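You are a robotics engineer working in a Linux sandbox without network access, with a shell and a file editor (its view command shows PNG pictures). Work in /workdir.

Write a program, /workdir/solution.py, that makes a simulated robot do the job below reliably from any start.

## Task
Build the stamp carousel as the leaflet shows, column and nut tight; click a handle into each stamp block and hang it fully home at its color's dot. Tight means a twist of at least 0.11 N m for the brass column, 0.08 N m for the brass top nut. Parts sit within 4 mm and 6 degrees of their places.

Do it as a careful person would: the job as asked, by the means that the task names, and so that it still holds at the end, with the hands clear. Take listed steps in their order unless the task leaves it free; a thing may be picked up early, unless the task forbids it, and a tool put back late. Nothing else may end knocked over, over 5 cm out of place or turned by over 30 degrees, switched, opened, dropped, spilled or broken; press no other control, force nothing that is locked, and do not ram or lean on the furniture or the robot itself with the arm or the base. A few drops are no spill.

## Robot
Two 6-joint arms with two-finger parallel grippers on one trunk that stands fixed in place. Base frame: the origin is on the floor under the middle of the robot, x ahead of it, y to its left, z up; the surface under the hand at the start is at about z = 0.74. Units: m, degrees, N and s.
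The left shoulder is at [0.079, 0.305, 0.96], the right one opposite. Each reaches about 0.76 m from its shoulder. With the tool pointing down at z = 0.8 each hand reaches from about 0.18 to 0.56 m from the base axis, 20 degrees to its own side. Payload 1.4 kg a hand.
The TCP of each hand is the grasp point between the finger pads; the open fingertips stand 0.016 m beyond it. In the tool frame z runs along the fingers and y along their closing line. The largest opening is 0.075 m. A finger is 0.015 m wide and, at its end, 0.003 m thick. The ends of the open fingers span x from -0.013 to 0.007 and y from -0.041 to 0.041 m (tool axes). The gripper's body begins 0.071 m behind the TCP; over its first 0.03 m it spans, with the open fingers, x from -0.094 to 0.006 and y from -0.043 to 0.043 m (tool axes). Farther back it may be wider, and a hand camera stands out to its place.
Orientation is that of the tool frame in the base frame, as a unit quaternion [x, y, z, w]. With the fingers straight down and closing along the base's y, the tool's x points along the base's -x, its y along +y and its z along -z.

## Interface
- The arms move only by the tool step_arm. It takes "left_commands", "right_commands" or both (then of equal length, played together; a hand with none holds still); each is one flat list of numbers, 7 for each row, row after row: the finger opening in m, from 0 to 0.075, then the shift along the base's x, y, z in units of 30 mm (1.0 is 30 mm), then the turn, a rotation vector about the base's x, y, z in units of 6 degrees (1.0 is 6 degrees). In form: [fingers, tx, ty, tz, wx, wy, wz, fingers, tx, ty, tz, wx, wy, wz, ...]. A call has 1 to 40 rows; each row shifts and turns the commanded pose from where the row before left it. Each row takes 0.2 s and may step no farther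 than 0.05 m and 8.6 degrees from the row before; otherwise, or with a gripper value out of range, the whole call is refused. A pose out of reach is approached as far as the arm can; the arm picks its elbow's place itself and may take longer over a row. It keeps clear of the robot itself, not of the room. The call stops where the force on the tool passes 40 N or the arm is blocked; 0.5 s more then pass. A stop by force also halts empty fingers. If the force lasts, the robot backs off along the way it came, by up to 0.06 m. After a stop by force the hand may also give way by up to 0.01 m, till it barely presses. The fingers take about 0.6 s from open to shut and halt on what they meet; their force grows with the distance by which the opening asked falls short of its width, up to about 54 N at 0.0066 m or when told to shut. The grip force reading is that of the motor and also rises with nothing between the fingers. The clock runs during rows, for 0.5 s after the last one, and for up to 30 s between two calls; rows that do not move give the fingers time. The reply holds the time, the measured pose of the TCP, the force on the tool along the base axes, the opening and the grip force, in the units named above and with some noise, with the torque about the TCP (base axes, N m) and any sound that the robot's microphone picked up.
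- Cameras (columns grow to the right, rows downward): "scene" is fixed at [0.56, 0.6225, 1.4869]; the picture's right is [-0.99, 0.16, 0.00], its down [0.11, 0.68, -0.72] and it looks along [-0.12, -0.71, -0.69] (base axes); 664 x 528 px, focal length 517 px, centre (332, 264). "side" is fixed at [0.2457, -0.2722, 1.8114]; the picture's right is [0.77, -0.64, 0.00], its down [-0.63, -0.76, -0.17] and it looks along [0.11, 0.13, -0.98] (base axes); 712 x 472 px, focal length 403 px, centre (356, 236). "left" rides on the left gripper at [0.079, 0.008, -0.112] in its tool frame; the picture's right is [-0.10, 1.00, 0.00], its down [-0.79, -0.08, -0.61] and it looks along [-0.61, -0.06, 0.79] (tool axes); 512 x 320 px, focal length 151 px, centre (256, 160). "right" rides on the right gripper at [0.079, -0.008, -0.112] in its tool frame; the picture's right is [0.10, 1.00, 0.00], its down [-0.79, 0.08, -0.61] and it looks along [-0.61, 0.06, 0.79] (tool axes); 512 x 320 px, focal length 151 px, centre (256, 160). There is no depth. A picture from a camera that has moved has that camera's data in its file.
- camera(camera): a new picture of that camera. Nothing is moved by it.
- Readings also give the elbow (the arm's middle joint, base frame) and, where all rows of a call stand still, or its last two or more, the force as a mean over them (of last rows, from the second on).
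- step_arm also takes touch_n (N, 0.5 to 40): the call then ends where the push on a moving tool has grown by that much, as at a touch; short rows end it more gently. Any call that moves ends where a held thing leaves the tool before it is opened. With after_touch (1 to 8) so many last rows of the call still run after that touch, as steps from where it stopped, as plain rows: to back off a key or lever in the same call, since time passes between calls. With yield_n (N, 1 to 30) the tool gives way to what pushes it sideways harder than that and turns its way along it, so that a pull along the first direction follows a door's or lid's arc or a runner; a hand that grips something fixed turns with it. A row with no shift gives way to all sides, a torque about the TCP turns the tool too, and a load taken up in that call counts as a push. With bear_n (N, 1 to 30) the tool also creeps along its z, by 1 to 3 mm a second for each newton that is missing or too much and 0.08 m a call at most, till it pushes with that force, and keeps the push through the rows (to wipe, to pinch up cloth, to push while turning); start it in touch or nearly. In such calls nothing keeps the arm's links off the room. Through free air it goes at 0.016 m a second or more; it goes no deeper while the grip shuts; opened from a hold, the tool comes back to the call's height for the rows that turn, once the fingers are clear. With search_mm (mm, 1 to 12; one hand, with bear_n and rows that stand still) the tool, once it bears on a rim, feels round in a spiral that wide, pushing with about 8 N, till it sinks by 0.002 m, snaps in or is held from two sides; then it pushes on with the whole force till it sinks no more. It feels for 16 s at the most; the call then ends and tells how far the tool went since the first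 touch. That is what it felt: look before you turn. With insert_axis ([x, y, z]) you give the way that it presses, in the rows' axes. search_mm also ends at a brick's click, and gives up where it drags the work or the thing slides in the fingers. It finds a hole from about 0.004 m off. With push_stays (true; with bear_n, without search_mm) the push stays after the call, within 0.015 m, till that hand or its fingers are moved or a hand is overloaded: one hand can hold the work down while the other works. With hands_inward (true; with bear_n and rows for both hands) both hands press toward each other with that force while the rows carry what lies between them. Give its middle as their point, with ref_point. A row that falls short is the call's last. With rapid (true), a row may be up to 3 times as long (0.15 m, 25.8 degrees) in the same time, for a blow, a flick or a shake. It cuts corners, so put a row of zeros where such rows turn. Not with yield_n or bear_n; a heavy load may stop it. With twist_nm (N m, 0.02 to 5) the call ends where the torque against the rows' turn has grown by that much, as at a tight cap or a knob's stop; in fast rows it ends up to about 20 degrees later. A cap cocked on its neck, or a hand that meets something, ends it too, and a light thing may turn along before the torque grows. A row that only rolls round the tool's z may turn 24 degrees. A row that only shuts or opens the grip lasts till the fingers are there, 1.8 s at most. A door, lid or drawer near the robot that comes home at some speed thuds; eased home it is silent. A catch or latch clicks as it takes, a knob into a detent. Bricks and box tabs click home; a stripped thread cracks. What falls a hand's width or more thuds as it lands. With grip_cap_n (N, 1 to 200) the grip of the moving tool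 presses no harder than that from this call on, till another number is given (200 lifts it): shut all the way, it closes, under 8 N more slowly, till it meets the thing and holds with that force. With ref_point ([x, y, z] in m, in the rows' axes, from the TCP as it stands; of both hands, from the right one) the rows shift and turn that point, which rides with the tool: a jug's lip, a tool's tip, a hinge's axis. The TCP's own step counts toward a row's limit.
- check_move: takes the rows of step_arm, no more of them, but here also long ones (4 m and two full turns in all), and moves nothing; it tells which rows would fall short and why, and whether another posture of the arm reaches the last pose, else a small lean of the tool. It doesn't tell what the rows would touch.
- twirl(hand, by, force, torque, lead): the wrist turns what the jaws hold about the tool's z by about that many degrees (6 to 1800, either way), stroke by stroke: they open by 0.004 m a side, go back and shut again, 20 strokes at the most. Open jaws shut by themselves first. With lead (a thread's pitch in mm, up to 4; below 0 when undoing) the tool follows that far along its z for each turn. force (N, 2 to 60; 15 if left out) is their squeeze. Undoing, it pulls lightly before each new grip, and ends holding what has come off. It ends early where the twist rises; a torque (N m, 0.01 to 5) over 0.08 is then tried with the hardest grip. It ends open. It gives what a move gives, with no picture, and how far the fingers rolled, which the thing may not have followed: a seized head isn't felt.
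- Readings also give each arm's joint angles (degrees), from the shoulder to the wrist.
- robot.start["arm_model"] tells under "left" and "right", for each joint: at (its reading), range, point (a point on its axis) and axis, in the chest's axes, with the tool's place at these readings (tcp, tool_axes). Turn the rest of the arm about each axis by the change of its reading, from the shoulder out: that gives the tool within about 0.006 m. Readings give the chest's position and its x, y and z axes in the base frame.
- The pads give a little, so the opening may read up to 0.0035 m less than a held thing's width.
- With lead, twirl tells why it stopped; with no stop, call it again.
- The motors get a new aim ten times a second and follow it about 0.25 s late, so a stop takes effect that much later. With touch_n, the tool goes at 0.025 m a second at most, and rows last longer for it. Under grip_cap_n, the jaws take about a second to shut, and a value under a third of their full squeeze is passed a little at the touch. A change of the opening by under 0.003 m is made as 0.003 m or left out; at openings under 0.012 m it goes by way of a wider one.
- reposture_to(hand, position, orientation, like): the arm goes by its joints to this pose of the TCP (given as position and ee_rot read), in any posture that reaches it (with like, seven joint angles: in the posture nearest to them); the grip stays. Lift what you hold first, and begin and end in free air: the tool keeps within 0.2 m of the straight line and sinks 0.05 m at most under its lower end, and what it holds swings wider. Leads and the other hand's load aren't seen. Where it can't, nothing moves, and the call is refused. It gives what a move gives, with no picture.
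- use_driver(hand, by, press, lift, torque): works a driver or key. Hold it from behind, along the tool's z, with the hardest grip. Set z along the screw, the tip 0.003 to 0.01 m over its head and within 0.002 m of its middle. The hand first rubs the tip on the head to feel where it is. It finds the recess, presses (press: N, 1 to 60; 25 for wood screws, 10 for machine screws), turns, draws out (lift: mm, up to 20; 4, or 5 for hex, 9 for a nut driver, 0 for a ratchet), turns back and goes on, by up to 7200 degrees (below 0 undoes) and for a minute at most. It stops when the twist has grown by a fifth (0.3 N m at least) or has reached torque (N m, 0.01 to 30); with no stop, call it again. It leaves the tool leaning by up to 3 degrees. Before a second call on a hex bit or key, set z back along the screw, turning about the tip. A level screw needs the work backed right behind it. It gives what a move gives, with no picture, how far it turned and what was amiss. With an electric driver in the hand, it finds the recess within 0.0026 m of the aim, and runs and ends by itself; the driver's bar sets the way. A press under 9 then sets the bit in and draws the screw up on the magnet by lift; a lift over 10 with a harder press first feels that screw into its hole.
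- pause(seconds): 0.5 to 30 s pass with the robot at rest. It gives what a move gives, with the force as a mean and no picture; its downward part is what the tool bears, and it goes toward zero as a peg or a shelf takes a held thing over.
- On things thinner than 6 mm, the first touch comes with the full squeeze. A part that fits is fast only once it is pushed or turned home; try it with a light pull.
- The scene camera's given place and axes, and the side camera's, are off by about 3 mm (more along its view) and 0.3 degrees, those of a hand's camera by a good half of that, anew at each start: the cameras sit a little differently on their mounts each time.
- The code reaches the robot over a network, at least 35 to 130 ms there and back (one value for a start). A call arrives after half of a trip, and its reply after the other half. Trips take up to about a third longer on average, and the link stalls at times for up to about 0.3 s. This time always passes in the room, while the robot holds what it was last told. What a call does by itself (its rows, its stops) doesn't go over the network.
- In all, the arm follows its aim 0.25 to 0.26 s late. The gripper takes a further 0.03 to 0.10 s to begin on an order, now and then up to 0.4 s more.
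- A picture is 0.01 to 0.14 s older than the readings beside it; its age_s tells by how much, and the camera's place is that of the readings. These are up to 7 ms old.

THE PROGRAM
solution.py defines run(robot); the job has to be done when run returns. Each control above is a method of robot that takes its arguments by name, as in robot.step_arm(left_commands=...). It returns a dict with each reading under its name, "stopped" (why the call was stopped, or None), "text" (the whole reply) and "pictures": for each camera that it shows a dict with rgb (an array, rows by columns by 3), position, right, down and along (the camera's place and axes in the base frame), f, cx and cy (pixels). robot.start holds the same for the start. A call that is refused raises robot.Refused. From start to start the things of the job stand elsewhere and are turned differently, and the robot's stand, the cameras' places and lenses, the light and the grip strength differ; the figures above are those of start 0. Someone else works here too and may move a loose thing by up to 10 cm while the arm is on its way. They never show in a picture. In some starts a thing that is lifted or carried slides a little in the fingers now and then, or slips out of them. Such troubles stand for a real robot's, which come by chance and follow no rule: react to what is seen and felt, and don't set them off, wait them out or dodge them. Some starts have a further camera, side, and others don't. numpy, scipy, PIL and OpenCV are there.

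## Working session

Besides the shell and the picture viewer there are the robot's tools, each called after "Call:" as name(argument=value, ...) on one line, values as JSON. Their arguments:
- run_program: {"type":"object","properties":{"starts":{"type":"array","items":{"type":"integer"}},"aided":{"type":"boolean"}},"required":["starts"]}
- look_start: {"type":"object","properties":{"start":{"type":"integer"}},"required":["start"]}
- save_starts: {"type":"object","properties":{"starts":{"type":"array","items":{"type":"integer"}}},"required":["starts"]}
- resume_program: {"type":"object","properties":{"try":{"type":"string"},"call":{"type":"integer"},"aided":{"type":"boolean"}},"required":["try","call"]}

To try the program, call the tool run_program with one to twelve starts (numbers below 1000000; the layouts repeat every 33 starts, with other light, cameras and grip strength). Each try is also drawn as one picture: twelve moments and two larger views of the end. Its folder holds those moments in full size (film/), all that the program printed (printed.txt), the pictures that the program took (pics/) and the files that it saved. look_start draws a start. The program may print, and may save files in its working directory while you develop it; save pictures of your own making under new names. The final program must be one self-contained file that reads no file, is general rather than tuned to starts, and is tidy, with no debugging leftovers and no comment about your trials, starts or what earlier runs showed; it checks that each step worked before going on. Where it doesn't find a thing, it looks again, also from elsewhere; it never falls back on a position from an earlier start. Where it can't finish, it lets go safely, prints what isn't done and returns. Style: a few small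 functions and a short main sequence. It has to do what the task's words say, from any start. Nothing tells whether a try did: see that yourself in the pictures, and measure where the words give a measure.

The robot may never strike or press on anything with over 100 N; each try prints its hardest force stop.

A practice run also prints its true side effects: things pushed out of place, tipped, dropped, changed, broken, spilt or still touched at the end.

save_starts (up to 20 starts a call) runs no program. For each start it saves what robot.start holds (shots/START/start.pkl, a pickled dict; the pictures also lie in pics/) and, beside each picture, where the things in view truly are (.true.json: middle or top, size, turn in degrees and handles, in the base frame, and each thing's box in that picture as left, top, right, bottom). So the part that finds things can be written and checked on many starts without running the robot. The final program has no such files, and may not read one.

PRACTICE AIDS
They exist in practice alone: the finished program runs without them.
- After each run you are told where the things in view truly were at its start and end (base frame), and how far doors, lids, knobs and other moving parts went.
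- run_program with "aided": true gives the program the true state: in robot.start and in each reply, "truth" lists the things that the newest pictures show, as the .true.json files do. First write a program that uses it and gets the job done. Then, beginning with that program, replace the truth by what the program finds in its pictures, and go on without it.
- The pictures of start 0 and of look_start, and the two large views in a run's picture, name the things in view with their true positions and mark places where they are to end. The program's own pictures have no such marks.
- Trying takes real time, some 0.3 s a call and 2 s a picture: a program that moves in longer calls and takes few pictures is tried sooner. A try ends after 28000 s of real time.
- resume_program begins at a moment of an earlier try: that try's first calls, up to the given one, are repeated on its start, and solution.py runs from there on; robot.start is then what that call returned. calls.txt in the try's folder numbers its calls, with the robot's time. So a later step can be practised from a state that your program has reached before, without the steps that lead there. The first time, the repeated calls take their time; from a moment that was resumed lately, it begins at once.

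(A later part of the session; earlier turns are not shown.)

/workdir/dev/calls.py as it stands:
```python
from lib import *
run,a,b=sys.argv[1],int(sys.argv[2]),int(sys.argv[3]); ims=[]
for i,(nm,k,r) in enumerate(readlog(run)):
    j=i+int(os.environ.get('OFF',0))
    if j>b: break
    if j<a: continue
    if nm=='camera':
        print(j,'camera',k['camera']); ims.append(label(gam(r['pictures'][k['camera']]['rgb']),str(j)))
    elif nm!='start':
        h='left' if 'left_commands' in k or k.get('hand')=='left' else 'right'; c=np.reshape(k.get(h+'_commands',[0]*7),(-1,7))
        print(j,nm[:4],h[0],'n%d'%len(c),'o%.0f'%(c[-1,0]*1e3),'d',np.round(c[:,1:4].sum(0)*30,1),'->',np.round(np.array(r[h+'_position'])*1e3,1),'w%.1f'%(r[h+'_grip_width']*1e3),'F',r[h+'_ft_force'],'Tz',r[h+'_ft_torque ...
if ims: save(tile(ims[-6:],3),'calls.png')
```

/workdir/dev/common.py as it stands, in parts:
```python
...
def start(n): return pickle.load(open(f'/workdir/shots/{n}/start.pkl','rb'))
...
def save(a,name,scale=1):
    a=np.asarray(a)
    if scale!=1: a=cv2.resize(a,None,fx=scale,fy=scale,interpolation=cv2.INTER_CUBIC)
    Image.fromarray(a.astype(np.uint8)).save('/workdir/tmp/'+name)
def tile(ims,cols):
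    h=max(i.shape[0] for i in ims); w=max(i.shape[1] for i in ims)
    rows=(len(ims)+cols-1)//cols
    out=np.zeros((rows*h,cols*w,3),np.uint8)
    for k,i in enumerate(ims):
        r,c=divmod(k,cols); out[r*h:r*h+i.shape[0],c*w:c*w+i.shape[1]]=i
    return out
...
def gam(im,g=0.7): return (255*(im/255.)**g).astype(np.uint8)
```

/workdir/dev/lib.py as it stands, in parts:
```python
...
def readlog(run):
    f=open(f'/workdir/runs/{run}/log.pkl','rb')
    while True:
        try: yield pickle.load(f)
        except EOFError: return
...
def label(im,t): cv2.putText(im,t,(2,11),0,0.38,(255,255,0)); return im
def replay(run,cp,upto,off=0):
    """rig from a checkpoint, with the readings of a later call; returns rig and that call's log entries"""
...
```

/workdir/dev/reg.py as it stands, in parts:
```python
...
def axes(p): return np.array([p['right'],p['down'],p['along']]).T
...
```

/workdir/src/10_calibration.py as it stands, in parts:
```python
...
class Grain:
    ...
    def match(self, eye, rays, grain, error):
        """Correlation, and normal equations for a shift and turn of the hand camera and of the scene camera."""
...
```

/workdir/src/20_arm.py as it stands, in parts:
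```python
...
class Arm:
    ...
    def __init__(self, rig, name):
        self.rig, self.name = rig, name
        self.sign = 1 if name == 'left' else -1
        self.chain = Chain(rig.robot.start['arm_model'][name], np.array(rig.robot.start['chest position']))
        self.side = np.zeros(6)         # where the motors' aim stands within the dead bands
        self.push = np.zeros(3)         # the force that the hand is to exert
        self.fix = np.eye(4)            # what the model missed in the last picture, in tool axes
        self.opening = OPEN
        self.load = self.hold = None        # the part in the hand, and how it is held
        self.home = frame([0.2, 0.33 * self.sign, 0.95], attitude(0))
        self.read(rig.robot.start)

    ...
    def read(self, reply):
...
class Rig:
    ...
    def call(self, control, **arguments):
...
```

```bash
cd /workdir; cut -c1-170 runs/027_start10/notes.txt | grep -v 'route handle cost' | head -150
```

```text
===== look over the table call 0 t 0.0
#0 t=0 survey 
CHECKPOINT 0 call 23
===== click a handle into the orange block call 23 t 52.9
#23 t=53 pick L handle
  #25 meas handle sc 0.74 d[0.3 0.3 -0.0] r1.5 at [305.6 31.9 744.3] true-[-1.3 1.3 -0.2] tilt 0.7/0 
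  #27 meas handle sc 0.73 d[0.3 0.1 -0.0] r0.8 at [306.6 32.0 744.3] true-[-0.7 1.4 -0.2] tilt 1.0/0 
  #34 meas handle sc 0.52 d[0.6 -0.5 0.3] r1.3 in hand [-5.6 0.0 2.5] a[ 0.02 -0.   -1.  ] true-[-0.3 0.3 -0.7] tilt 2.4/0 
#34 t=83 seat L orange block
  #36 meas handle sc 0.52 d[0.3 0.1 0.4] r0.2 in hand [-5.8 -0.1 2.1] a[ 0.03 -0.   -1.  ] true-[-0.6 3.8 -0.4] tilt 0.5/3 
  #36 meas orange block sc 0.94 d[1.1 1.6 -0.0] r0.1 at [285.2 521.2 740.0] true-[-0.8 3.2 0.5] tilt 0.0/0 
  #39 meas handle sc 0.52 d[0.1 -0.3 0.4] r1.2 in hand [-5.7 -0.4 1.7] a[ 0.05 -0.   -1.  ] true-[-0.5 3.2 0.5] tilt 1.2/2 
  #39 meas orange block sc 0.95 d[0.6 0.5 0.0] r0.1 at [285.8 521.8 740.0] true-[-0.2 3.8 0.5] tilt 0.0/0 
   peck [0.0 0.0 0.0] [-1.5 -0.8 -0.5] [0.6 0.4 6.7]
   peck [0.4 0.4 -0.5] [0.3 -0.1 -7.7] [-0.7 -0.4  4.6]
#53 t=111 pressed l [282.2 517.5 799.5] lean 2 yaw 49 F [-0.9, -0.4, 18.3] Tz 0.03 w 0.0234  heard: snap
CHECKPOINT 5 call 54
  #57 meas orange stamp sc 0.59 d[-1.4 -1.6 0.3] r1.9 in hand [-5.2 -0.2 13.5] a[ 0.01  0.   -1.  ] true-[-1.1 2.7 1.4] tilt 2.6/4 
   TRUE orange stamp block [0.283, 0.514, 0.79] yaw -115.0 tilt 4 [0.778, 0.803]
#58 t=117 put L
  #60 meas orange stamp sc 0.53 d[1.8 0.1 0.4] r2.1 in hand [-5.7 -0.6 13.2] a[ 0.05  0.01 -1.  ] true-[1.5 1.9 0.1] tilt 1.7/2 
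  #66 meas orange stamp sc 0.47 d[-3.4 -1.5 -0.3] r0.4 at [371.5 418.9 739.7] true-[-0.5 1.9 0.2] tilt 0.4/0 
===== click a handle into the red block call 66 t 127.3
#66 t=127 pick L handle
  #68 meas handle sc 0.79 d[-0.4 -1.4 0.1] r1.8 at [250.4 26.6 745.2] true-[-1.3 0.6 0.7] tilt 1.3/0 
  #70 meas handle sc 0.73 d[0.5 -0.3 0.0] r0.6 at [250.5 26.6 745.3] true-[-0.9 0.4 0.7] tilt 0.8/0 
  #76 meas handle sc 0.52 d[0.3 -1.5 0.9] r1.2 in hand [-4.4 -0.8 2.7] a[ 0.01  0.   -1.  ] true-[-0.7 0.4 1.2] tilt 1.5/0 
#76 t=143 seat L red block
  #78 meas handle sc 0.61 d[-2.2 0.1 -0.4] r2.0 in hand [-2.4 0.1 3.1] a[ 0.05  0.   -1.  ] true-[-1.3 2.8 1.4] tilt 2.9/1 
  #78 meas red block sc 0.87 d[1.8 0.6 -0.2] r0.0 at [463.8 431.3 739.5] true-[0.8 3.3 -0.0] tilt 0.1/0 
  #81 meas handle sc 0.61 d[-0.2 -0.5 0.0] r1.2 in hand [-2.0 -0.2 3.1] a[ 0.07  0.   -1.  ] true-[-0.9 2.2 1.1] tilt 1.5/3 
  #81 meas red block sc 0.90 d[0.2 -1.0 -0.2] r0.2 at [463.9 430.3 739.3] true-[0.9 2.3 -0.2] tilt 0.0/0 
   peck [0.0 0.0 0.0] [-1.5 1.4 -6.1] [-3.2 -1.7  4.5]
   peck [0.8 0.4 -2.5] [0.2 -0.2 -6.3] [-1.1  0.4  5.3]
   peck [1.6 0.8 -2.5] [3.0 1.5 0.9] [1.5 0.6 8.6]
   peck [-0.4 0.4 0.9] [-3.9 -0.9 -6.1] [-0.5 -0.7  5.1]
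#106 t=184 pressed l [459.1 429.6 800.5] lean 5 yaw 24 F [0.1, 0.1, 20.9] Tz 0.0 w 0.0232  heard: snap
CHECKPOINT 7 call 107
  #110 meas red stamp sc 0.52 d[-0.9 -0.3 0.4] r1.5 in hand [-2.7 -0.2 14.7] a[ 0.04  0.   -1.  ] true-[-0.2 3.6 1.2] tilt 3.1/5 
   TRUE red stamp block [0.456, 0.424, 0.785] yaw -179.0 tilt 5 [0.772, 0.798]
#111 t=190 put L
  #113 meas red stamp sc 0.54 d[0.5 -0.1 -0.5] r0.4 in hand [-2.8 -0.6 15.2] a[ 0.05  0.01 -1.  ] true-[-1.3 4.3 3.0] tilt 0.5/3 
  #119 meas red stamp sc 0.42 d[-1.7 -0.4 -0.3] r0.3 at [316.2 539.8 739.7] true-[-0.8 2.8 0.2] tilt 0.3/0 
===== click a handle into the purple block call 119 t 201.6
#119 t=202 pick L handle
  #121 meas handle sc 0.77 d[-0.5 -1.1 0.1] r2.7 at [244.7 82.2 745.4] true-[-1.7 1.7 0.9] tilt 1.3/0 
  #123 meas handle sc 0.70 d[0.2 0.3 0.1] r0.3 at [244.7 82.4 745.5] true-[-1.6 1.9 1.0] tilt 1.1/0 
  #131 meas handle sc 0.58 d[-0.6 -0.6 0.8] r0.4 in hand [-3.9 -0.8 3.2] a[-0.19  0.   -0.98] true-[-1.4 2.0 0.9] tilt 1.1/2 
#131 t=220 seat L purple block
  #133 meas handle sc 0.57 d[0.4 1.2 -0.1] r0.3 in hand [-4.9 -0.1 3.5] a[-0.19 -0.   -0.98] true-[-1.6 4.2 0.6] tilt 0.9/1 
  #133 meas purple block sc 0.94 d[0.3 1.4 -0.2] r0.0 at [428.2 623.2 739.7] true-[-1.9 4.2 0.2] tilt 0.1/0 
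  #135 meas handle sc 0.60 d[0.0 0.1 -0.1] r0.3 in hand [-5.0 -0.0 3.6] a[-0.18 -0.   -0.98] true-[-1.1 4.5 -0.2] tilt 0.3/1 
  #135 meas purple block sc 0.94 d[0.1 0.3 -0.1] r0.3 at [428.2 623.5 739.6] true-[-1.8 4.5 0.1] tilt 0.1/0 
   peck [0.0 0.0 0.0] [-0.5 -1.2 -0.6] [-1.5 -1.4  7.9]
   peck [0.4 0.4 -0.6] [-1.8 -2.8 -7.9] [-0.2  0.9  5. ]
#151 t=249 pressed l [421.5 617.9 798.4] lean 10 yaw 35 F [1.2, 0.8, 20.4] Tz 0.03 w 0.0234  heard: snap
CHECKPOINT 9 call 152
  #155 meas purple stamp sc 0.80 d[0.3 -0.1 -0.5] r0.5 in hand [-3.2 -0.3 16.0] a[-0.19 -0.   -0.98] true-[-1.0 3.5 -0.6] tilt 1.9/1 
   TRUE purple stamp block [0.426, 0.618, 0.786] yaw 76.0 tilt 1 [0.775, 0.797]
#156 t=254 put L
  #158 meas purple stamp sc 0.79 d[0.3 0.5 -0.5] r0.3 in hand [-3.5 -0.1 16.6] a[-0.18 -0.   -0.98] true-[-0.1 3.0 -1.3] tilt 0.4/1 
  #164 meas purple stamp sc 0.75 d[1.1 0.1 -0.3] r0.1 at [387.8 506.6 739.7] true-[-1.2 3.6 0.2] tilt 0.1/0 
===== click a handle into the blue block call 164 t 265.2
#164 t=265 pick R handle
  #167 meas handle sc 0.74 d[0.8 2.7 -0.1] r1.1 at [336.7 -108.1 750.8] true-[-1.5 5.2 -0.5] tilt 88.7/90 
  #169 meas handle sc 0.72 d[0.3 1.0 0.1] r1.5 at [337.1 -107.4 749.8] true-[-1.2 6.1 -0.8] tilt 87.3/90 
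  #176 meas handle sc 0.68 d[-1.0 -0.2 -0.4] r0.6 in hand [-4.7 0.4 11.4] a[ 1.   -0.    0.03] true-[-0.8 4.7 -0.4] tilt 87.8/89 
#176 t=284 hand_over handle
  #180 meas handle sc 0.83 d[-1.2 -0.1 1.1] r0.2 in hand [-3.7 -0.6 10.6] a[ 1.   -0.01  0.03] true-[-1.1 5.9 0.3] tilt 53.1/54 
  #183 meas handle sc 0.84 d[-0.2 -0.7 0.3] r0.4 in hand [-4.0 -0.9 10.2] a[ 1.   -0.01  0.02] true-[-1.1 5.0 0.7] tilt 52.7/54 
#191 t=307 seat L blue block
  #194 meas handle sc 0.45 d[1.1 -0.1 0.4] r0.5 in hand [-7.8 -0.4 4.7] a[ 0.04  0.   -1.  ] true-[-3.1 1.4 1.3] tilt 0.5/2 
  #194 meas blue block sc 0.90 d[2.1 0.3 -0.3] r0.1 at [317.9 361.5 739.3] true-[-0.1 2.5 -0.2] tilt 0.1/0 
  #197 meas handle sc 0.46 d[-0.0 -0.1 0.4] r0.3 in hand [-7.7 -0.5 4.3] a[ 0.03  0.   -1.  ] true-[-3.3 1.5 1.8] tilt 0.4/1 
  #197 meas blue block sc 0.85 d[2.3 0.6 -0.0] r0.1 at [320.2 362.1 739.3] true-[2.1 3.1 -0.2] tilt 0.1/0 
   peck [0.0 0.0 0.0] [0.3 -0.5 1.9] [-0.1  1.  10.3]
   peck [-1.2 0.4 1.9] [0.9 0.4 2.3] [-0.1 -1.5  8.3]
   peck [-1.6 0.0 2.3] [-2.4 -0.5 2.1] [-0.2  0.3  8.8]
   peck [-1.2 0.8 2.3] [0.0 1.3 2.4] [0.6 0.2 5.5]
   peck [-1.2 0.0 2.4] [0.6 0.6 2.2] [0.7 0.4 7.5]
   peck [-1.6 0.4 2.4] [-1.2 0.4 2.3] [-0.2 -0.8  6.4]
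   peck [-0.8 -1.6 2.4] [-1.0 -1.8 2.1] [ 0.1 -0.1  7.1]
   peck [-2.0 1.6 2.4] [-2.1 2.9 2.2] [-0.2 -1.   6.8]
   peck [-2.4 1.2 2.4] [-1.7 2.0 2.2] [ 0.1 -0.3  5.9]
   peck [0.8 -2.0 2.4] [2.0 -1.8 2.2] [0.5 0.3 8.1]
   peck [-3.2 0.8 2.4] [-1.5 0.8 2.1] [-0.2  0.3  6.5]
   peck [0.0 -2.4 2.4] [-0.5 -2.3 2.2] [-0.9 -0.8  7.7]
   peck [-2.8 -2.0 2.4] [-2.7 -2.9 2.3] [-1.7  0.2  6. ]
   peck [-3.6 0.8 2.4] [-4.5 0.8 2.1] [0.3 0.5 8.9]
   peck [0.4 2.8 2.4] [2.1 2.7 2.1] [-1.1  0.6  7.3]
   peck [-3.2 -0.8 2.4] [-2.8 -0.6 2.3] [-0.5 -0.1  7. ]
   peck [0.0 2.8 2.4] [1.2 2.9 2.4] [ 0.1 -0.7  7.7]
   peck [2.4 0.0 2.4] [2.0 -0.3 2.3] [0.6 0.3 7.3]
   peck [0.8 -2.4 2.4] [1.3 -1.6 1.8] [-0.1  0.7  9.4]
   peck [-3.2 1.2 2.4] [-2.5 1.3 2.3] [-0.4 -0.7  6.8]
   peck [-0.8 -0.8 2.4] [-0.8 -0.1 2.2] [ 0.9 -0.2  6.6]
   peck [-0.4 2.8 2.4] [-1.3 2.9 2.2] [-1.2 -0.6  7.3]
   peck [-4.0 -1.6 2.4] [-3.4 -0.5 2.1] [ 0.2 -0.3  9.3]
   peck [0.4 -3.6 2.4] [1.6 -2.7 2.3] [0.8 0.8 8.2]
TROUBLE the handle does not go in
#352 t=506 survey 
  #370 meas foot sc 0.92 d[-0.1 0.0 0.3] r0.7 at [504.3 278.6 740.2] true-[-0.3 2.6 0.2] tilt 1.3/0 
  #370 meas wheel sc 0.79 d[-1.4 1.2 1.5] r0.6 at [579.7 -107.3 740.8] true-[-1.1 2.6 0.8] tilt 1.2/0 
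  #370 meas yellow block sc 0.62 d[-0.3 -0.0 -0.2] r0.2 at [553.6 397.3 738.5] true-[-1.4 2.3 -1.0] tilt 0.1/0 
  #370 meas green block sc 0.85 d[0.3 -0.4 -0.1] r0.1 at [344.3 218.2 740.1] true-[-1.7 2.2 0.6] tilt 0.1/0 
  #370 meas blue block sc 0.84 d[-4.9 -1.8 0.1] r0.3 at [315.3 360.3 739.4] true-[-1.7 2.3 -0.1] tilt 0.1/0 
  #370 meas column sc 0.66 d[-0.3 -0.1 0.4] r0.3 at [382.1 -85.0 755.1] true-[-1.3 2.1 -0.5] tilt 91.6/91 
  #370 meas nut sc 0.65 d[-1.2 -1.4 1.3] r0.1 at [359.2 -258.2 742.8] true-[-0.8 1.8 2.8] tilt 0.1/0 
  #370 meas handle sc 0.78 d[-0.4 -0.4 -0.0] r0.8 at [418.1 -190.3 752.5] true-[-1.4 1.7 0.8] tilt 89.5/90 
  #370 meas handle sc 0.13 d[0.0 0.0 0.0] r0.0 in hand [-7.7 -0.5 4.3] a[ 0.03  0.   -1.  ] true-[-3.2 1.9 1.0] tilt 1.6/3 FAILED
  #370 meas handle sc 0.77 d[-0.1 0.8 0.7] r2.1 at [416.7 71.3 752.3] true-[-1.5 2.0 0.2] tilt 90.3/90 
  #370 meas orange stamp sc 0.66 d[-0.9 1.0 0.4] r0.5 at [370.5 419.9 740.1] true-[-1.5 2.8 0.6] tilt 0.2/0 
  #370 meas red stamp sc 0.58 d[0.0 0.0 0.0] r0.0 at [316.2 539.8 739.7] true-[-0.8 2.8 0.2] tilt 0.3/0 FAILED
  #370 meas purple stamp sc 0.69 d[-0.7 -1.3 0.3] r0.7 at [387.1 505.3 740.0] true-[-1.9 2.3 0.5] tilt 0.0/0 
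#370 t=537 put L
TROUBLE the left hand has no room to work with the handle
#376 t=551 survey 
  #396 meas foot sc 0.95 d[-0.2 0.8 -0.1] r0.3 at [504.1 279.3 740.1] true-[-0.5 3.3 0.1] tilt 1.5/0 
  #396 meas wheel sc 0.79 d[0.1 -1.5 -0.3] r0.3 at [579.8 -108.9 740.5] true-[-1.0 1.1 0.5] tilt 1.5/0 
  #396 meas yellow block sc 0.72 d[0.3 0.3 0.1] r0.1 at [553.8 397.7 738.6] true-[-1.1 2.7 -0.9] tilt 0.1/0 
  #396 meas green block sc 0.85 d[-0.2 0.3 0.3] r0.1 at [344.1 218.6 740.3] true-[-1.9 2.6 0.8] tilt 0.1/0 
  #396 meas blue block sc 0.82 d[-0.5 0.2 0.5] r0.1 at [314.7 360.6 739.9] true-[-2.3 2.6 0.4] tilt 0.1/0 
  #396 meas column sc 0.64 d[0.2 0.4 0.3] r0.1 at [382.3 -84.6 755.4] true-[-1.1 2.5 -0.2] tilt 91.5/91 
  #396 meas nut sc 0.63 d[0.8 0.2 0.1] r0.1 at [360.0 -257.9 742.9] true-[0.0 2.1 2.9] tilt 0.1/0 
  #396 meas handle sc 0.62 d[0.1 0.2 0.2] r2.3 at [419.1 -189.7 751.1] true-[-0.9 2.1 0.4] tilt 87.6/90 
  #396 meas handle sc 0.78 d[-0.4 0.6 0.2] r1.0 at [416.7 71.4 752.0] true-[-1.7 2.4 0.2] tilt 89.7/90 
  #396 meas orange stamp sc 0.73 d[0.2 0.2 0.1] r0.3 at [370.7 420.1 740.2] true-[-1.3 3.0 0.7] tilt 0.4/0 
  #396 meas purple stamp sc 0.72 d[-0.1 0.4 1.0] r0.6 at [387.0 505.7 740.9] true-[-2.0 2.7 1.4] tilt 0.1/0 
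  #396 meas red stamp sc 0.60 d[0.0 0.0 0.0] r0.0 at [315.7 539.3 740.6] true-[-1.3 2.4 1.1] tilt 0.2/0 FAILED
  #396 meas handle sc 0.25 d[0.0 0.0 0.0] r0.0 at [705.8 109.9 769.1] true-[287.4 70.8 15.6] tilt 92.9/90 FAILED
#396 t=584 put L
TROUBLE the left hand has no room to work with the handle
#402 t=598 survey 
  #420 meas foot sc 0.93 d[0.1 0.3 0.2] r1.2 at [504.1 279.6 740.3] true-[-0.4 3.7 0.3] tilt 1.8/0 
  #420 meas wheel sc 0.76 d[-0.0 1.4 0.2] r0.4 at [579.7 -107.4 740.7] true-[-0.9 2.5 0.7] tilt 1.8/0 
  #420 meas yellow block sc 0.68 d[-0.3 0.2 0.3] r0.1 at [553.5 397.8 738.8] true-[-1.4 2.8 -0.7] tilt 0.2/0 
  #420 meas green block sc 0.73 d[0.6 -0.8 -0.8] r0.1 at [344.7 217.7 739.6] true-[-1.4 1.7 0.1] tilt 0.1/0 
  #420 meas blue block sc 0.84 d[0.3 0.0 -0.2] r0.1 at [315.0 360.6 739.7] true-[-2.0 2.6 0.2] tilt 0.1/0 
  #420 meas column sc 0.67 d[0.2 -0.6 -0.0] r0.1 at [382.5 -85.1 755.4] true-[-0.9 1.9 -0.2] tilt 91.5/91 
  #420 meas nut sc 0.67 d[-1.1 -0.8 0.8] r0.0 at [358.9 -258.7 743.7] true-[-1.1 1.3 3.7] tilt 0.2/0 
  #420 meas handle sc 0.78 d[0.3 -0.2 -0.1] r0.8 at [418.9 -190.1 751.0] true-[-0.8 1.7 0.3] tilt 87.5/90 
  #420 meas handle sc 0.76 d[0.7 -0.9 -0.3] r0.9 at [417.3 70.5 751.0] true-[-1.0 1.5 -0.4] tilt 88.8/90 
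  #420 meas orange stamp sc 0.69 d[-0.2 -0.3 -0.2] r0.5 at [370.5 419.8 740.0] true-[-1.4 2.7 0.5] tilt 0.5/0 
  #420 meas purple stamp sc 0.71 d[0.3 -0.5 -0.6] r0.1 at [387.3 505.2 740.3] true-[-1.8 2.2 0.8] tilt 0.2/0 
  #420 meas red stamp sc 0.63 d[0.2 -0.4 0.0] r0.4 at [315.6 538.9 740.5] true-[-1.3 2.0 1.0] tilt 0.5/0 
  #420 meas handle sc 0.30 d[0.0 0.0 0.0] r0.0 at [782.8 727.3 751.8] true-[364.8 229.4 -29.5] tilt 88.7/0 FAILED
#420 t=628 put L
TROUBLE the left hand has no room to work with the handle
Traceback (most recent call last):
  File "solution.py", line 1879, in run
```

```bash
cd /workdir; python - <<'E'
exec(open("/workdir/dev/lib.py").read())
for i,(n,k,r) in enumerate(readlog('027_start0')):
    if r.get('truth') and i in (44,79,82,136,148,161,163,178,192,195,223,236,296,309,345): print(i,n,[(t['name'][-6:],t['centre'],t['yaw'],t['tilt']) for t in r['truth'] if any(w in t['name'] for w in ('foot','column','nut','wheel'))])
    if i in (130,139): print(np.round(np.reshape(k['right_commands'],(-1,7))[:16]*[1000,30,30,30,6,6,6],1))
    if i in (138,139,143,144): print(i,r['right_joint angles'],r['right_ft_torque'])
E
python dev/calls.py 027_start0 79 136 >/dev/null; grep -n "stroke" runs/02[3-6]_start0/notes.txt | cut -c1-200 | head -20
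```

```text
44 camera [('l foot', [0.406, -0.105, 0.755], 105.0, 0), (' wheel', [0.576, -0.345, 0.751], -180.0, 0), ('column', [0.581, -0.061, 0.754], -106.0, 91), ('op nut', [0.39, -0.495, 0.752], 110.0, 0)]
79 camera [('l foot', [0.406, -0.105, 0.755], 105.0, 0), (' wheel', [0.576, -0.345, 0.751], -180.0, 0), ('column', [0.409, -0.098, 0.86], 25.0, 1), ('op nut', [0.39, -0.495, 0.752], 110.0, 0)]
82 camera [('l foot', [0.406, -0.105, 0.755], 105.0, 0), (' wheel', [0.576, -0.345, 0.751], -180.0, 0), ('column', [0.404, -0.106, 0.836], 25.0, 0), ('op nut', [0.39, -0.495, 0.752], 110.0, 0)]
[[ 0.   1.5 -0.6  4.3 -0.1 -0.7 -2.7]
 [ 0.   0.4 -0.1  0.4 -0.1 -0.  -3.2]
 [ 0.   0.2  0.2  0.  -0.1  0.1 -4.6]
 [ 0.   0.2  0.2  0.  -0.1  0.1 -6.4]
 [ 0.   0.2  0.2  0.  -0.2  0.2 -8.1]
 [ 0.   0.1  0.1 -0.  -0.1  0.1 -4.6]
 [ 0.   0.1  0.1 -0.  -0.1  0.1 -4.6]
 [ 0.   0.1  0.1 -0.  -0.1  0.1 -4.8]
 [ 0.   0.1  0.1 -0.  -0.1  0.1 -4.8]
 [ 0.  -0.  -0.  -0.  -0.1  0.1 -4.6]
 [ 0.  -0.  -0.  -0.  -0.1  0.1 -4.6]
 [ 0.  -0.2 -0.1 -0.1 -0.2  0.3 -8.1]
 [ 0.  -0.6  0.5 -0.  -0.1  0.3 -6.3]
 [ 0.  -0.8  0.9  0.  -0.   0.3 -4.5]
 [ 0.  -0.7  0.9  0.   0.   0.2 -3.1]
 [ 0.  -0.6  0.8  0.   0.   0.2 -2.3]]
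136 camera [('l foot', [0.406, -0.105, 0.755], 105.0, 0), (' wheel', [0.576, -0.345, 0.751], -180.0, 0), ('column', [0.406, -0.105, 0.823], -55.0, 0), ('op nut', [0.39, -0.495, 0.752], 110.0, 0)]
138 [34.2, 29.7, 0.0, 96.3, 54.3, 87.5, -101.6] [0.01, 0.03, 0.01]
[[ 0.   5.2  1.5  3.2  0.2 -1.1 -2.8]
 [ 0.  -1.6 -0.5 -0.1 -0.3  0.4 -2.2]
 [ 0.  -0.8 -0.  -0.  -0.1  0.2 -2.4]
 [ 0.  -0.4  0.2 -0.  -0.1  0.1 -2.7]
 [ 0.  -0.3  0.1 -0.  -0.1  0.1 -3.1]
 [ 0.  -0.2 -0.1  0.  -0.1  0.1 -3.6]
 [ 0.  -0.1 -0.4  0.  -0.1  0.1 -4.1]
 [ 0.   0.  -0.7  0.  -0.1  0.1 -4.7]
 [ 0.  -0.3 -0.1  0.  -0.1  0.1 -5.2]
 [ 0.  -0.4  0.1  0.  -0.2  0.2 -5.8]
 [ 0.  -0.5  0.1  0.1 -0.2  0.2 -6.4]
 [ 0.  -0.5  0.2  0.1 -0.2  0.2 -7. ]
 [ 0.  -0.5  0.3  0.1 -0.2  0.2 -7.5]
 [ 0.  -0.5  0.4  0.1 -0.2  0.2 -8. ]
 [ 0.  -0.4  0.5  0.2 -0.2  0.2 -8.5]
 [ 0.  -0.2  0.3  0.1 -0.1  0.1 -4.4]]
139 [34.3, 31.8, 0.0, 92.9, 55.2, 87.3, -86.3] [0.26, -0.33, 0.02]
143 [34.0, 29.6, 0.0, 96.7, 53.7, 87.4, -101.5] [-0.03, -0.07, -0.02]
144 [34.1, 29.9, 0.0, 96.1, 54.0, 87.3, -99.9] [0.06, -0.08, -0.02]
148 camera [('l foot', [0.406, -0.105, 0.755], 105.0, 0), (' wheel', [0.576, -0.345, 0.751], -180.0, 0), ('column', [0.406, -0.105, 0.823], -72.0, 0), ('op nut', [0.39, -0.495, 0.752], 110.0, 0)]
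161 camera [('l foot', [0.406, -0.105, 0.755], 105.0, 0), (' wheel', [0.404, -0.106, 0.916], -150.0, 0), ('column', [0.406, -0.105, 0.823], -72.0, 0), ('op nut', [0.39, -0.495, 0.752], 110.0, 0)]
163 camera [('l foot', [0.406, -0.105, 0.755], 105.0, 0), (' wheel', [0.404, -0.105, 0.896], -150.0, 0), ('column', [0.406, -0.105, 0.823], -72.0, 0), ('op nut', [0.39, -0.495, 0.752], 110.0, 0)]
178 camera [('l foot', [0.406, -0.105, 0.755], 105.0, 0), (' wheel', [0.405, -0.105, 0.861], -150.0, 0), ('column', [0.406, -0.105, 0.823], -72.0, 0), ('op nut', [0.39, -0.495, 0.752], 110.0, 0)]
192 camera [('l foot', [0.406, -0.105, 0.755], 105.0, 0), (' wheel', [0.405, -0.105, 0.861], -150.0, 0), ('column', [0.406, -0.105, 0.823], -72.0, 0), ('op nut', [0.415, -0.105, 0.92], -97.0, 0)]
195 camera [('l foot', [0.406, -0.105, 0.755], 105.0, 0), (' wheel', [0.405, -0.105, 0.861], -150.0, 0), ('column', [0.406, -0.105, 0.823], -72.0, 0), ('op nut', [0.407, -0.107, 0.904], -97.0, 1)]
223 camera [('l foot', [0.406, -0.105, 0.755], 105.0, 0), (' wheel', [0.405, -0.105, 0.861], -150.0, 0), ('column', [0.406, -0.105, 0.823], -72.0, 0), ('op nut', [0.406, -0.105, 0.89], 59.0, 0)]
236 camera [('l foot', [0.406, -0.105, 0.755], 105.0, 0), (' wheel', [0.405, -0.105, 0.861], -150.0, 0), ('column', [0.406, -0.105, 0.823], -72.0, 0), ('op nut', [0.406, -0.105, 0.89], -104.0, 0)]
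296 camera [('l foot', [0.406, -0.105, 0.755], 105.0, 0), (' wheel', [0.405, -0.105, 0.861], -150.0, 0), ('column', [0.406, -0.105, 0.823], -72.0, 0), ('op nut', [0.406, -0.105, 0.89], -104.0, 0)]
309 camera [('l foot', [0.406, -0.105, 0.755], 105.0, 0), (' wheel', [0.405, -0.105, 0.861], -156.0, 0), ('column', [0.406, -0.105, 0.823], -74.0, 0), ('op nut', [0.406, -0.105, 0.89], -107.0, 0)]
345 camera [('l foot', [0.406, -0.105, 0.755], 105.0, 0), (' wheel', [0.405, -0.105, 0.861], -156.0, 0), ('column', [0.406, -0.105, 0.823], -74.0, 0), ('op nut', [0.406, -0.105, 0.89], -107.0, 0)]
runs/024_start0/notes.txt:10:#156 t=270 stroke 0 0 r [ 406.8 -105.5  853.7] lean 0 yaw -81 F [0.9, 1.2, -1.2] Tz 0.05 w 0.0247  
runs/024_start0/notes.txt:11:#163 t=294 stroke 220 0 r [ 406.6 -105.6  853.3] lean 1 yaw -81 F [3.0, 1.4, 0.2] Tz 0.04 w 0.025  
runs/024_start0/notes.txt:12:#170 t=318 stroke 439 0 r [ 406.8 -105.2  853.1] lean 1 yaw -81 F [2.5, 2.2, -0.4] Tz -0.01 w 0.0247  
runs/024_start0/notes.txt:13:#178 t=348 stroke 660 0 r [ 406.5 -105.   852.4] lean 1 yaw -81 F [1.1, 0.6, -0.1] Tz -0.01 w 0.0247  
runs/024_start0/notes.txt:14:#185 t=372 stroke 880 0 r [ 406.3 -104.3  850.9] lean 1 yaw -81 F [1.6, 0.8, 1.1] Tz 0.05 w 0.025  
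runs/024_start0/notes.txt:15:#191 t=395 stroke 1100 0 r [ 403.5 -105.9  851.1] lean 0 yaw -56 F [-1.3, -0.8, -0.7] Tz -0.06 w 0.0247 stopped in row 40 (right hand): the torque grew by 
runs/024_start0/notes.txt:16:#197 t=409 stroke 1294 1 r [ 409.7 -111.8  850.9] lean 0 yaw 138 F [0.1, -0.1, -0.1] Tz -0.03 w 0.025 stopped in row 4 (right hand): the torque grew by  
```

```bash
cd /workdir; cat dev/d1.py dev/v11.py; cat > dev/d2.py <<'E'
"""d2.py RUN CP kind call... : zoomed outlines of the model at checkpoint + true"""
exec(open("/workdir/dev/lib.py").read())
ims=[]
for run,cp,calls in (('027_start10','cp_9',(194,197)),('027_start0','cp_6',(313,373))):
    rig,V=replay(run,f'{run}/{cp}.pkl',max(calls))
    for c in calls: ims.append(label(cv2.resize(gam(V[c].rgb),None,fx=1.5,fy=1.5,interpolation=cv2.INTER_CUBIC),f'{run} {c}')); print(c,V[c].eye,V[c].axes[:,2])
save(tile(ims,2),'d1.png')
E
python dev/d2.py
```

```text
from lib import *
ims=[]
for n in [int(a) for a in sys.argv[2:]] or SURVEYED:
    vs=views(f's{n}')[:9]; t0=time.time()
    tb=Table(vs); known=[]
    for k in SHAPES:
        if 'stamp' not in k: known+=search(k,6 if k=='handle' else 1,vs,tb.top,known)
    tb.note_clutter(known)
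    pickle.dump((tb.__dict__,[(p.kind,p.pose,p.score) for p in known]),open(f'/workdir/tmp/w{n}.pkl','wb'))
    T=tparts(n); res=[]; D=[]; cen=lambda p: spot(p.pose,p.shape.height/2)
    for t in T:
        c=[p for p in known if p.kind==t.kind]; p=min(c,key=lambda p:norm(cen(p)-cen(t))) if c else None
        if p is None or norm(cen(p)-cen(t))>0.015: res.append(f'MISS {t.kind} {cen(t)} tilt {t.t["tilt"]}'); continue
        D.append((p,t,cen(p)-cen(t)))
    X=np.array([[1,*t.middle[:2]] for p,t,d in D]); Y=np.array([d[:2] for p,t,d in D]); E=Y-X@np.linalg.lstsq(X,Y,rcond=None)[0]
    for (p,t,d),e in zip(D,E):
        an=abs(angle(axis(p.pose),UP)-t.t['tilt']); an=min(an,abs(180-angle(axis(p.pose),UP)-t.t['tilt']))
        if norm(e)>0.002 or an>4 or p.score<0.55 or abs(d[2])>0.002: res.append('%s %.2f %.1f%s'%(p.kind[:3],p.score,norm(e)*1e3,' a%.0f'%an if an>3 else '')+(' z%.0f'%(d[2]*1e3) if abs(d[2])>0.002 else ''))
    print(n,'%.0fs'%(time.time()-t0),len(known),' | '.join(res),flush=True)
    im=np.uint8(np.dstack([(tb.clutter<0)*255,tb.top*60+tb.bare*60,(tb.rack_gap(GRID)<0)*160]))
    for p in known:
        for c in np.int32((p.surface[:,:2]-GRID[0,0,:2])/CELL+.5): im[c[0],c[1]]=255
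    ims.append(label(np.ascontiguousarray(im[::-1,::-1]),str(n)))
save(tile(ims,3),f'd1_{sys.argv[1]}.png')
from lib import *
ims=[]
for i,(nm,k,r) in enumerate(readlog(sys.argv[1])):
    if str(i) in sys.argv[2:]:
        im=gam(r['pictures'][k['camera']]['rgb']); ims.append(label(cv2.resize(im[60:320,130:390],None,fx=1.6,fy=1.6,interpolation=cv2.INTER_CUBIC),str(i)))
save(tile(ims,3),'calls.png')
194 [0.237 0.346 0.953] [ 0.581  0.095 -0.808]
197 [0.238 0.346 0.937] [ 0.573  0.099 -0.814]
313 [ 0.187 -0.018  0.82 ] [0.651 0.759 0.013]
373 [0.477 0.152 0.927] [ 0.639 -0.377 -0.67 ]
```

View /workdir/tmp/d1.png

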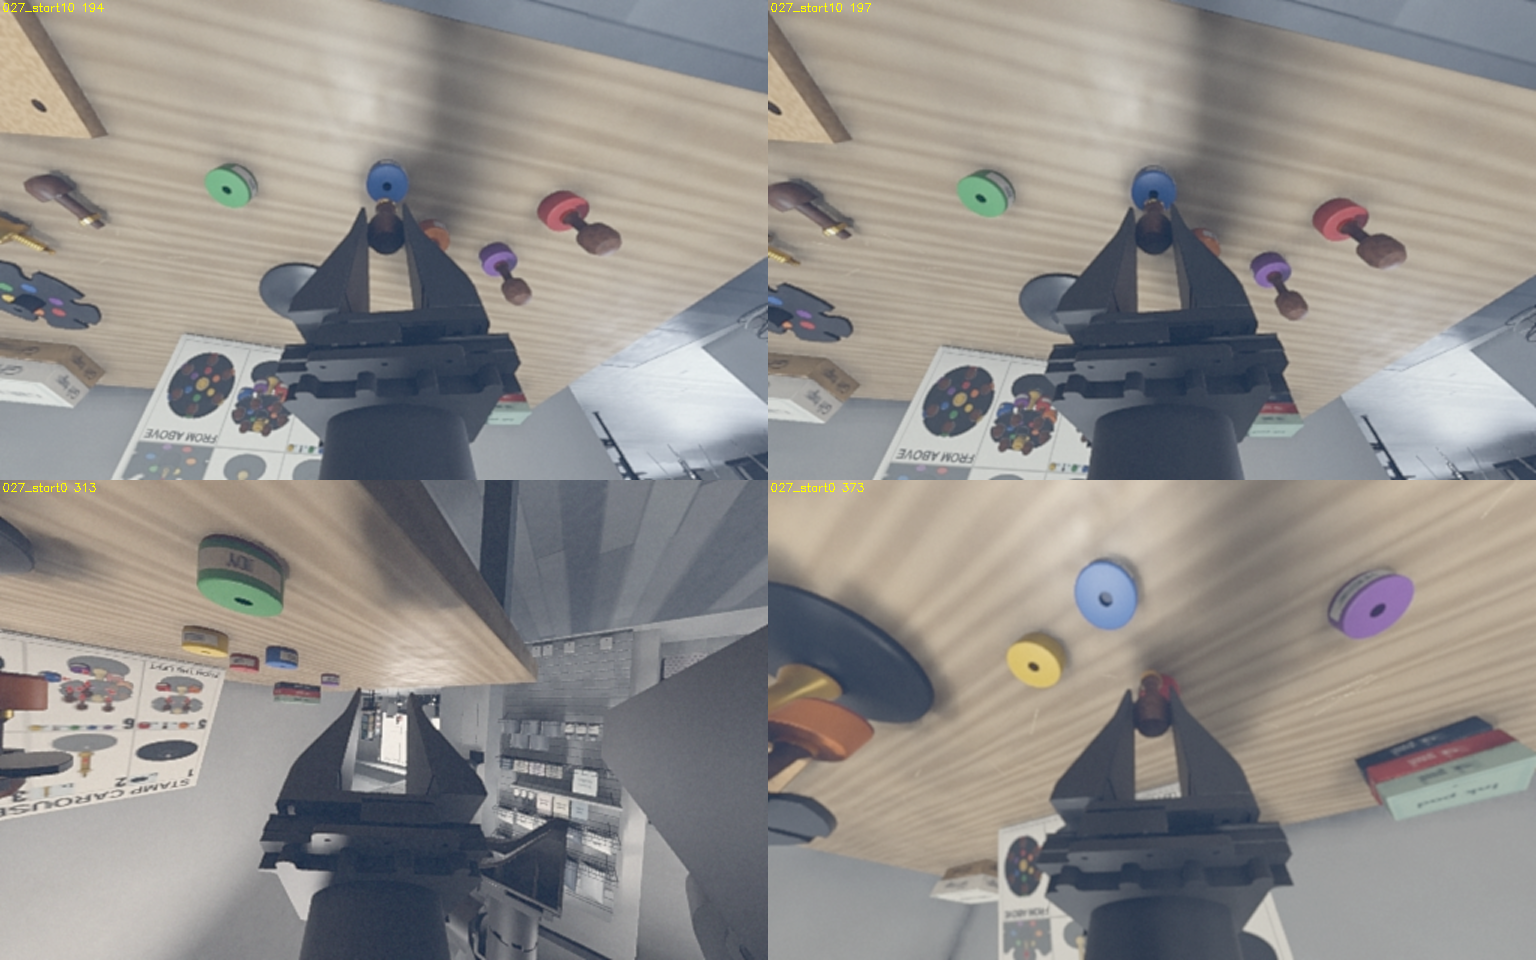

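```bash
cd /workdir; python - <<'E'
exec(open("/workdir/dev/lib.py").read())
for i,(n,k,r) in enumerate(readlog('027_start0')):
    if 309<=i<=321 and n=='step_arm':
        h='left' if 'left_commands' in k else 'right'; c=np.reshape(k[h+'_commands'],(-1,7))
        print(i,h,len(c),np.round(c[:,1:4].sum(0)*30),r[h+'_position'],r[h+'_joint angles'],r['time_s'],r['stopped'],[l for l in r['text'].split('\n') if not l.startswith(('left','right','time','chest'))])
        if i in (311,312): print(np.round(c*[1000,30,30,30,6,6,6]))
    if i==307: print(r['right_joint angles'])
E
```

```text
[64.0, 26.3, 0.0, 130.4, -29.4, 101.8, 15.7]
310 left 18 [-204.  422.    5.] [0.1994, 0.3425, 0.9519] [-11.5, -25.7, 0.0, 130.0, 68.6, 91.3, -13.2] 498.5 None []
311 right 40 [ -39. -438.   57.] [0.279, 0.0977, 0.817] [64.0, 26.2, 0.0, 130.4, -29.4, 101.8, 15.7] 500.4 None []
[[ 32.  -0.  -1.   7.  -0.   0.  -0.]
 [ 32.  -1.  -1.   7.  -0.   0.   0.]
 [ 32.  -1.  -1.   7.  -0.   0.  -0.]
 [ 32.  -1.  -2.   8.  -0.   0.  -0.]
 [ 32.  -1.  -2.   9.  -0.   0.   0.]
 [ 32.  -1.  -3.  10.  -0.   0.   0.]
 [ 32.  -2.  -4.  11.  -0.   0.  -0.]
 [ 32.  -2.  -4.  12.  -0.   0.   0.]
 [ 32.  -3.  -6.  13.  -0.   0.  -0.]
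 [ 32.  -3.  -7.  14.  -0.   0.   0.]
 [ 32.  -4.  -9.  15.  -0.   0.  -0.]
 [ 32.  -5. -10.  16.  -0.   0.  -0.]
 [ 32.   5. -21.  -2.  -1.   2.  -3.]
 [ 32.  18. -24.  -7.  -0.   3.  -6.]
 [ 32.  16. -27.  -7.  -0.   4.  -7.]
 [ 32.  13. -29.  -7.   0.   4.  -7.]
 [ 32.   5. -15.  -4.   0.   2.  -4.]
 [ 32.   5. -15.  -4.   0.   2.  -4.]
 [ 32.   3. -16.  -3.   0.   2.  -4.]
 [ 32.   3. -16.  -3.   0.   2.  -4.]
 [ 32.   2. -15.  -3.   0.   2.  -4.]
 [ 32.   2. -15.  -3.   0.   2.  -4.]
 [ 32.  -0. -15.  -3.   1.   2.  -4.]
 [ 32.  -0. -15.  -3.   1.   2.  -4.]
 [ 32.  -2. -14.  -2.   1.   2.  -4.]
 [ 32.  -2. -14.  -2.   1.   2.  -4.]
 [ 32.  -3. -13.  -2.   1.   2.  -5.]
 [ 32.  -3. -13.  -2.   1.   2.  -5.]
 [ 32.  -4. -12.  -2.   1.   2.  -5.]
 [ 32.  -4. -12.  -2.   1.   2.  -5.]
 [ 32.  -5. -11.  -1.   1.   2.  -5.]
 [ 32.  -5. -11.  -1.   1.   2.  -5.]
 [ 32.  -6.  -9.  -1.   1.   1.  -4.]
 [ 32.  -6.  -9.  -1.   1.   1.  -4.]
 [ 32.  -6.  -8.  -1.   1.   1.  -4.]
 [ 32.  -6.  -8.  -1.   1.   1.  -4.]
 [ 32.  -6.  -6.  -1.   1.   1.  -4.]
 [ 32.  -6.  -6.  -1.   1.   1.  -4.]
 [ 32. -12. -10.  -1.   2.   2.  -8.]
 [ 32. -11.  -8.  -0.   2.   2.  -7.]]
312 right 12 [ 20. -38. -72.] [0.279, 0.0977, 0.817] [64.0, 26.2, 0.0, 130.4, -29.4, 101.8, 15.7] 501.1 None []
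[[ 32. -10.  -6.  -0.   2.   2.  -7.]
 [ 32.  -9.  -5.  -0.   2.   2.  -6.]
 [ 32.   8.  -6. -11.   0.   0.   0.]
 [ 32.   6.  -4.  -9.   0.   0.  -0.]
 [ 32.   5.  -4.  -8.   0.   0.   0.]
 [ 32.   4.  -3.  -8.   0.   0.   0.]
 [ 32.   4.  -3.  -7.   0.   0.  -0.]
 [ 32.   3.  -2.  -6.   0.   0.   0.]
 [ 32.   3.  -2.  -6.   0.   0.  -0.]
 [ 32.   2.  -2.  -5.   0.   0.   0.]
 [ 32.   2.  -1.  -5.   0.   0.  -0.]
 [ 32.   2.  -1.  -5.   0.   0.   0.]]
314 left 1 [0. 0. 0.] [0.199, 0.3426, 0.9516] [-11.5, -25.7, 0.0, 130.1, 68.6, 91.4, -13.2] 502.1 None []
315 left 1 [0. 0. 0.] [0.199, 0.3426, 0.9516] [-11.5, -25.7, 0.0, 130.1, 68.6, 91.4, -13.2] 502.9 None []
316 left 1 [0. 0. 0.] [0.199, 0.3426, 0.9515] [-11.5, -25.7, 0.0, 130.1, 68.6, 91.4, -13.2] 503.6 None []
317 left 7 [ 2. -1. 51.] [0.199, 0.341, 1.0009] [-11.3, -24.5, 0.0, 118.2, 79.6, 91.0, -13.0] 505.8 None []
318 right 1 [0. 0. 0.] [0.279, 0.0977, 0.8171] [64.0, 26.2, 0.0, 130.5, -29.4, 101.8, 15.7] 506.5 None []
319 right 1 [0. 0. 0.] [0.279, 0.0977, 0.8171] [64.0, 26.2, 0.0, 130.5, -29.4, 101.8, 15.7] 507.3 None []
320 right 1 [0. 0. 0.] [0.279, 0.0977, 0.8171] [64.0, 26.2, 0.0, 130.5, -29.4, 101.8, 15.7] 508.0 None []
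321 right 9 [-29. -29.  29.] [0.279, 0.0977, 0.8171] [64.0, 26.2, 0.0, 130.5, -29.4, 101.8, 15.7] 509.0 None []
```

```bash
cd /workdir; python - <<'E'
exec(open("/workdir/dev/lib.py").read())
for i,(n,k,r) in enumerate(readlog('027_start0')):
    if (244<=i<=260 or 277<=i<=283 or 293<=i<=296 or 321<=i<=330) and n=='step_arm':
        h='left' if 'left_commands' in k else 'right'; c=np.reshape(k[h+'_commands'],(-1,7))
        print(i,h,len(c),np.round(c[:,1:4].sum(0)*30),r[h+'_position'],r[h+'_joint angles'],r['time_s'],r['stopped'],[l for l in r['text'].split('\n') if not l.startswith(('left','right','time','chest'))])
    if i==311: print(r['text'])
E
```

```text
245 right 40 [ 22. 334.  -6.] [0.2888, 0.1089, 0.7968] [63.3, 32.1, 0.0, 127.1, -31.8, 101.2, 15.7] 414.1 None []
246 left 18 [ 132. -206.  -85.] [0.3321, 0.1407, 0.8679] [15.9, 34.3, 0.0, 94.2, 64.6, 60.9, -3.0] 418.3 None []
249 left 4 [-17.  -5. -27.] [0.3152, 0.1342, 0.8429] [16.5, 37.4, 0.0, 98.0, 61.1, 57.4, -4.4] 420.3 None []
252 left 6 [-12. -12. -19.] [0.3037, 0.1236, 0.8235] [18.3, 38.4, 0.0, 101.8, 55.5, 56.4, -2.2] 422.7 None []
253 left 1 [0. 0. 0.] [0.3023, 0.1233, 0.8221] [18.4, 38.4, 0.0, 102.4, 54.9, 56.3, -1.6] 423.7 None []
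254 right 1 [0. 0. 0.] [0.2882, 0.1095, 0.7968] [63.4, 32.2, 0.0, 127.0, -31.9, 101.1, 15.3] 424.5 None []
255 right 1 [0. 0. 0.] [0.2887, 0.1101, 0.7974] [63.4, 32.2, 0.0, 127.0, -32.1, 101.1, 15.2] 425.2 None []
256 right 9 [-31. -33.  30.] [0.2802, 0.0991, 0.8036] [63.9, 29.1, 0.0, 130.2, -31.7, 101.7, 15.6] 426.6 None []
257 left 1 [0. 0. 0.] [0.3022, 0.1233, 0.8219] [18.4, 38.4, 0.0, 102.4, 54.8, 56.3, -1.6] 427.3 None []
258 right 33 [ -73. -418.  145.] [0.28, 0.0995, 0.8067] [64.0, 28.5, 0.0, 130.2, -31.4, 101.8, 15.7] 428.7 None []
259 left 8 [122.  97.  24.] [0.417, 0.2183, 0.8383] [13.4, 30.7, 0.0, 97.7, 45.4, 91.1, -0.5] 431.3 None []
277 left 11 [11. -2. 41.] [0.4146, 0.2183, 0.8062] [13.4, 38.9, 0.0, 93.0, 48.1, 90.7, -0.8] 452.2 None []
278 left 1 [0. 0. 0.] [0.4146, 0.2181, 0.8062] [13.4, 38.9, 0.0, 93.0, 48.1, 90.7, -0.8] 453.1 None []
279 left 1 [0. 0. 0.] [0.4146, 0.2184, 0.8062] [13.4, 38.9, 0.0, 93.1, 48.1, 90.7, -0.8] 454.0 None []
280 left 6 [ 8. -1. 57.] [0.4178, 0.2185, 0.8542] [13.3, 35.8, 0.0, 86.4, 58.4, 90.7, -0.9] 455.8 None []
281 right 28 [ -76. -422.  137.] [0.2794, 0.0983, 0.8164] [64.0, 26.4, 0.0, 130.3, -29.4, 101.8, 15.7] 458.9 None []
282 left 13 [-24.   2.   6.] [0.3934, 0.22, 0.8669] [14.8, 7.7, 0.0, 124.4, 22.1, 94.4, 6.4] 462.1 None []
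293 right 27 [ -78. -420.  129.] [0.2793, 0.098, 0.8164] [64.0, 26.4, 0.0, 130.4, -29.4, 101.8, 15.7] 473.2 None []
294 left 16 [  34. -255.   27.] [0.4479, -0.0329, 0.8974] [41.9, 38.6, 0.0, 73.7, 39.5, 98.8, 18.5] 477.1 None []
time_s: 500.4
left_position: [0.1991, 0.3426, 0.9516]
left_ee_rot: [0.014, 0.998, 0.024, 0.057]
left_ft_force: [0.9, -2.0, 1.4]
left_ft_torque: [-0.01, -0.01, 0.03]
left_grip_width: 0.0442
left_gripper_force: 0.1
left_joint angles: [-11.5, -25.7, 0.0, 130.1, 68.6, 91.4, -13.2]
left_elbow: [-0.0318, 0.281, 1.1983]
right_position: [0.279, 0.0977, 0.817]
right_ee_rot: [-0.323, 0.832, 0.212, 0.397]
right_ft_force: [1.2, 0.3, -0.5]
right_ft_torque: [0.03, -0.03, -0.01]
right_grip_width: 0.0317
right_gripper_force: 0.1
right_joint angles: [64.0, 26.2, 0.0, 130.4, -29.4, 101.8, 15.7]
right_elbow: [0.12, -0.1769, 1.1971]
right hand out of reach, approached as far as the arm can: row 1 (row 1: the arm would meet the robot's body; short by 0.005 m and 0.0 degrees)
right joints allow a turn about the tool's z of: [0.0, -70.0]
chest position: [0.0, 0.0, 0.9598]
chest axes: [[1.0, 0.0, 0.0], [0.0, 1.0, 0.0], [0.0, 0.0, 1.0]]
321 right 9 [-29. -29.  29.] [0.279, 0.0977, 0.8171] [64.0, 26.2, 0.0, 130.5, -29.4, 101.8, 15.7] 509.0 None []
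322 right 28 [ -70. -417.  132.] [0.279, 0.0976, 0.8172] [64.0, 26.2, 0.0, 130.5, -29.3, 101.8, 15.7] 510.2 None []
323 left 9 [116. -40. -82.] [0.3159, 0.301, 0.9224] [6.5, -14.1, 0.0, 131.1, 40.7, 94.4, -23.4] 512.6 None []
325 right 28 [ -74. -421.  127.] [0.2789, 0.0976, 0.8172] [64.0, 26.2, 0.0, 130.5, -29.3, 101.8, 15.7] 514.0 None []
326 left 14 [194. -23.  -3.] [0.5056, 0.2768, 0.917] [-1.1, 20.7, 0.0, 97.8, 31.9, 88.4, 38.3] 517.3 None []
328 right 28 [ -74. -421.  127.] [0.2789, 0.0975, 0.8173] [64.0, 26.1, 0.0, 130.5, -29.3, 101.8, 15.7] 518.6 None []
329 left 12 [  17. -155.    0.] [0.5241, 0.1255, 0.9189] [21.5, 28.3, 0.0, 87.4, 28.7, 92.5, -0.7] 521.6 None []
```

View /workdir/start0/pics/000_side.png

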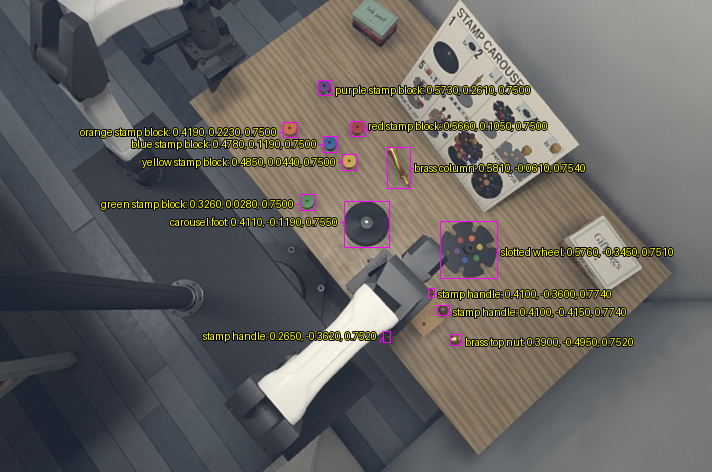

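```bash
cd /workdir; python - <<'E'
exec(open("/workdir/dev/lib.py").read())
import collections,re
for run in sorted(os.listdir('runs')):
    if not os.path.exists(f'runs/{run}/log.pkl'): continue
    c=collections.Counter()
    for i,(n,k,r) in enumerate(readlog(run)):
        for l in r.get('text','').split('\n'):
            if re.match(r'(left|right)_|time|chest|(left|right) joints allow',l) or n in('camera','start'): continue
            c[re.sub(r'[-\d.]+','#',l)[:150]]+=1
    for l,v in c.items():
        if 'reach' in l or 'body' in l: print(run,v,l)
m=start(0)['arm_model']['right']
for k,v in m.items(): print(k,v)
E
```

```text
Traceback (most recent call last):
  File "<stdin>", line 6, in <module>
ValueError: too many values to unpack (expected 3)
```

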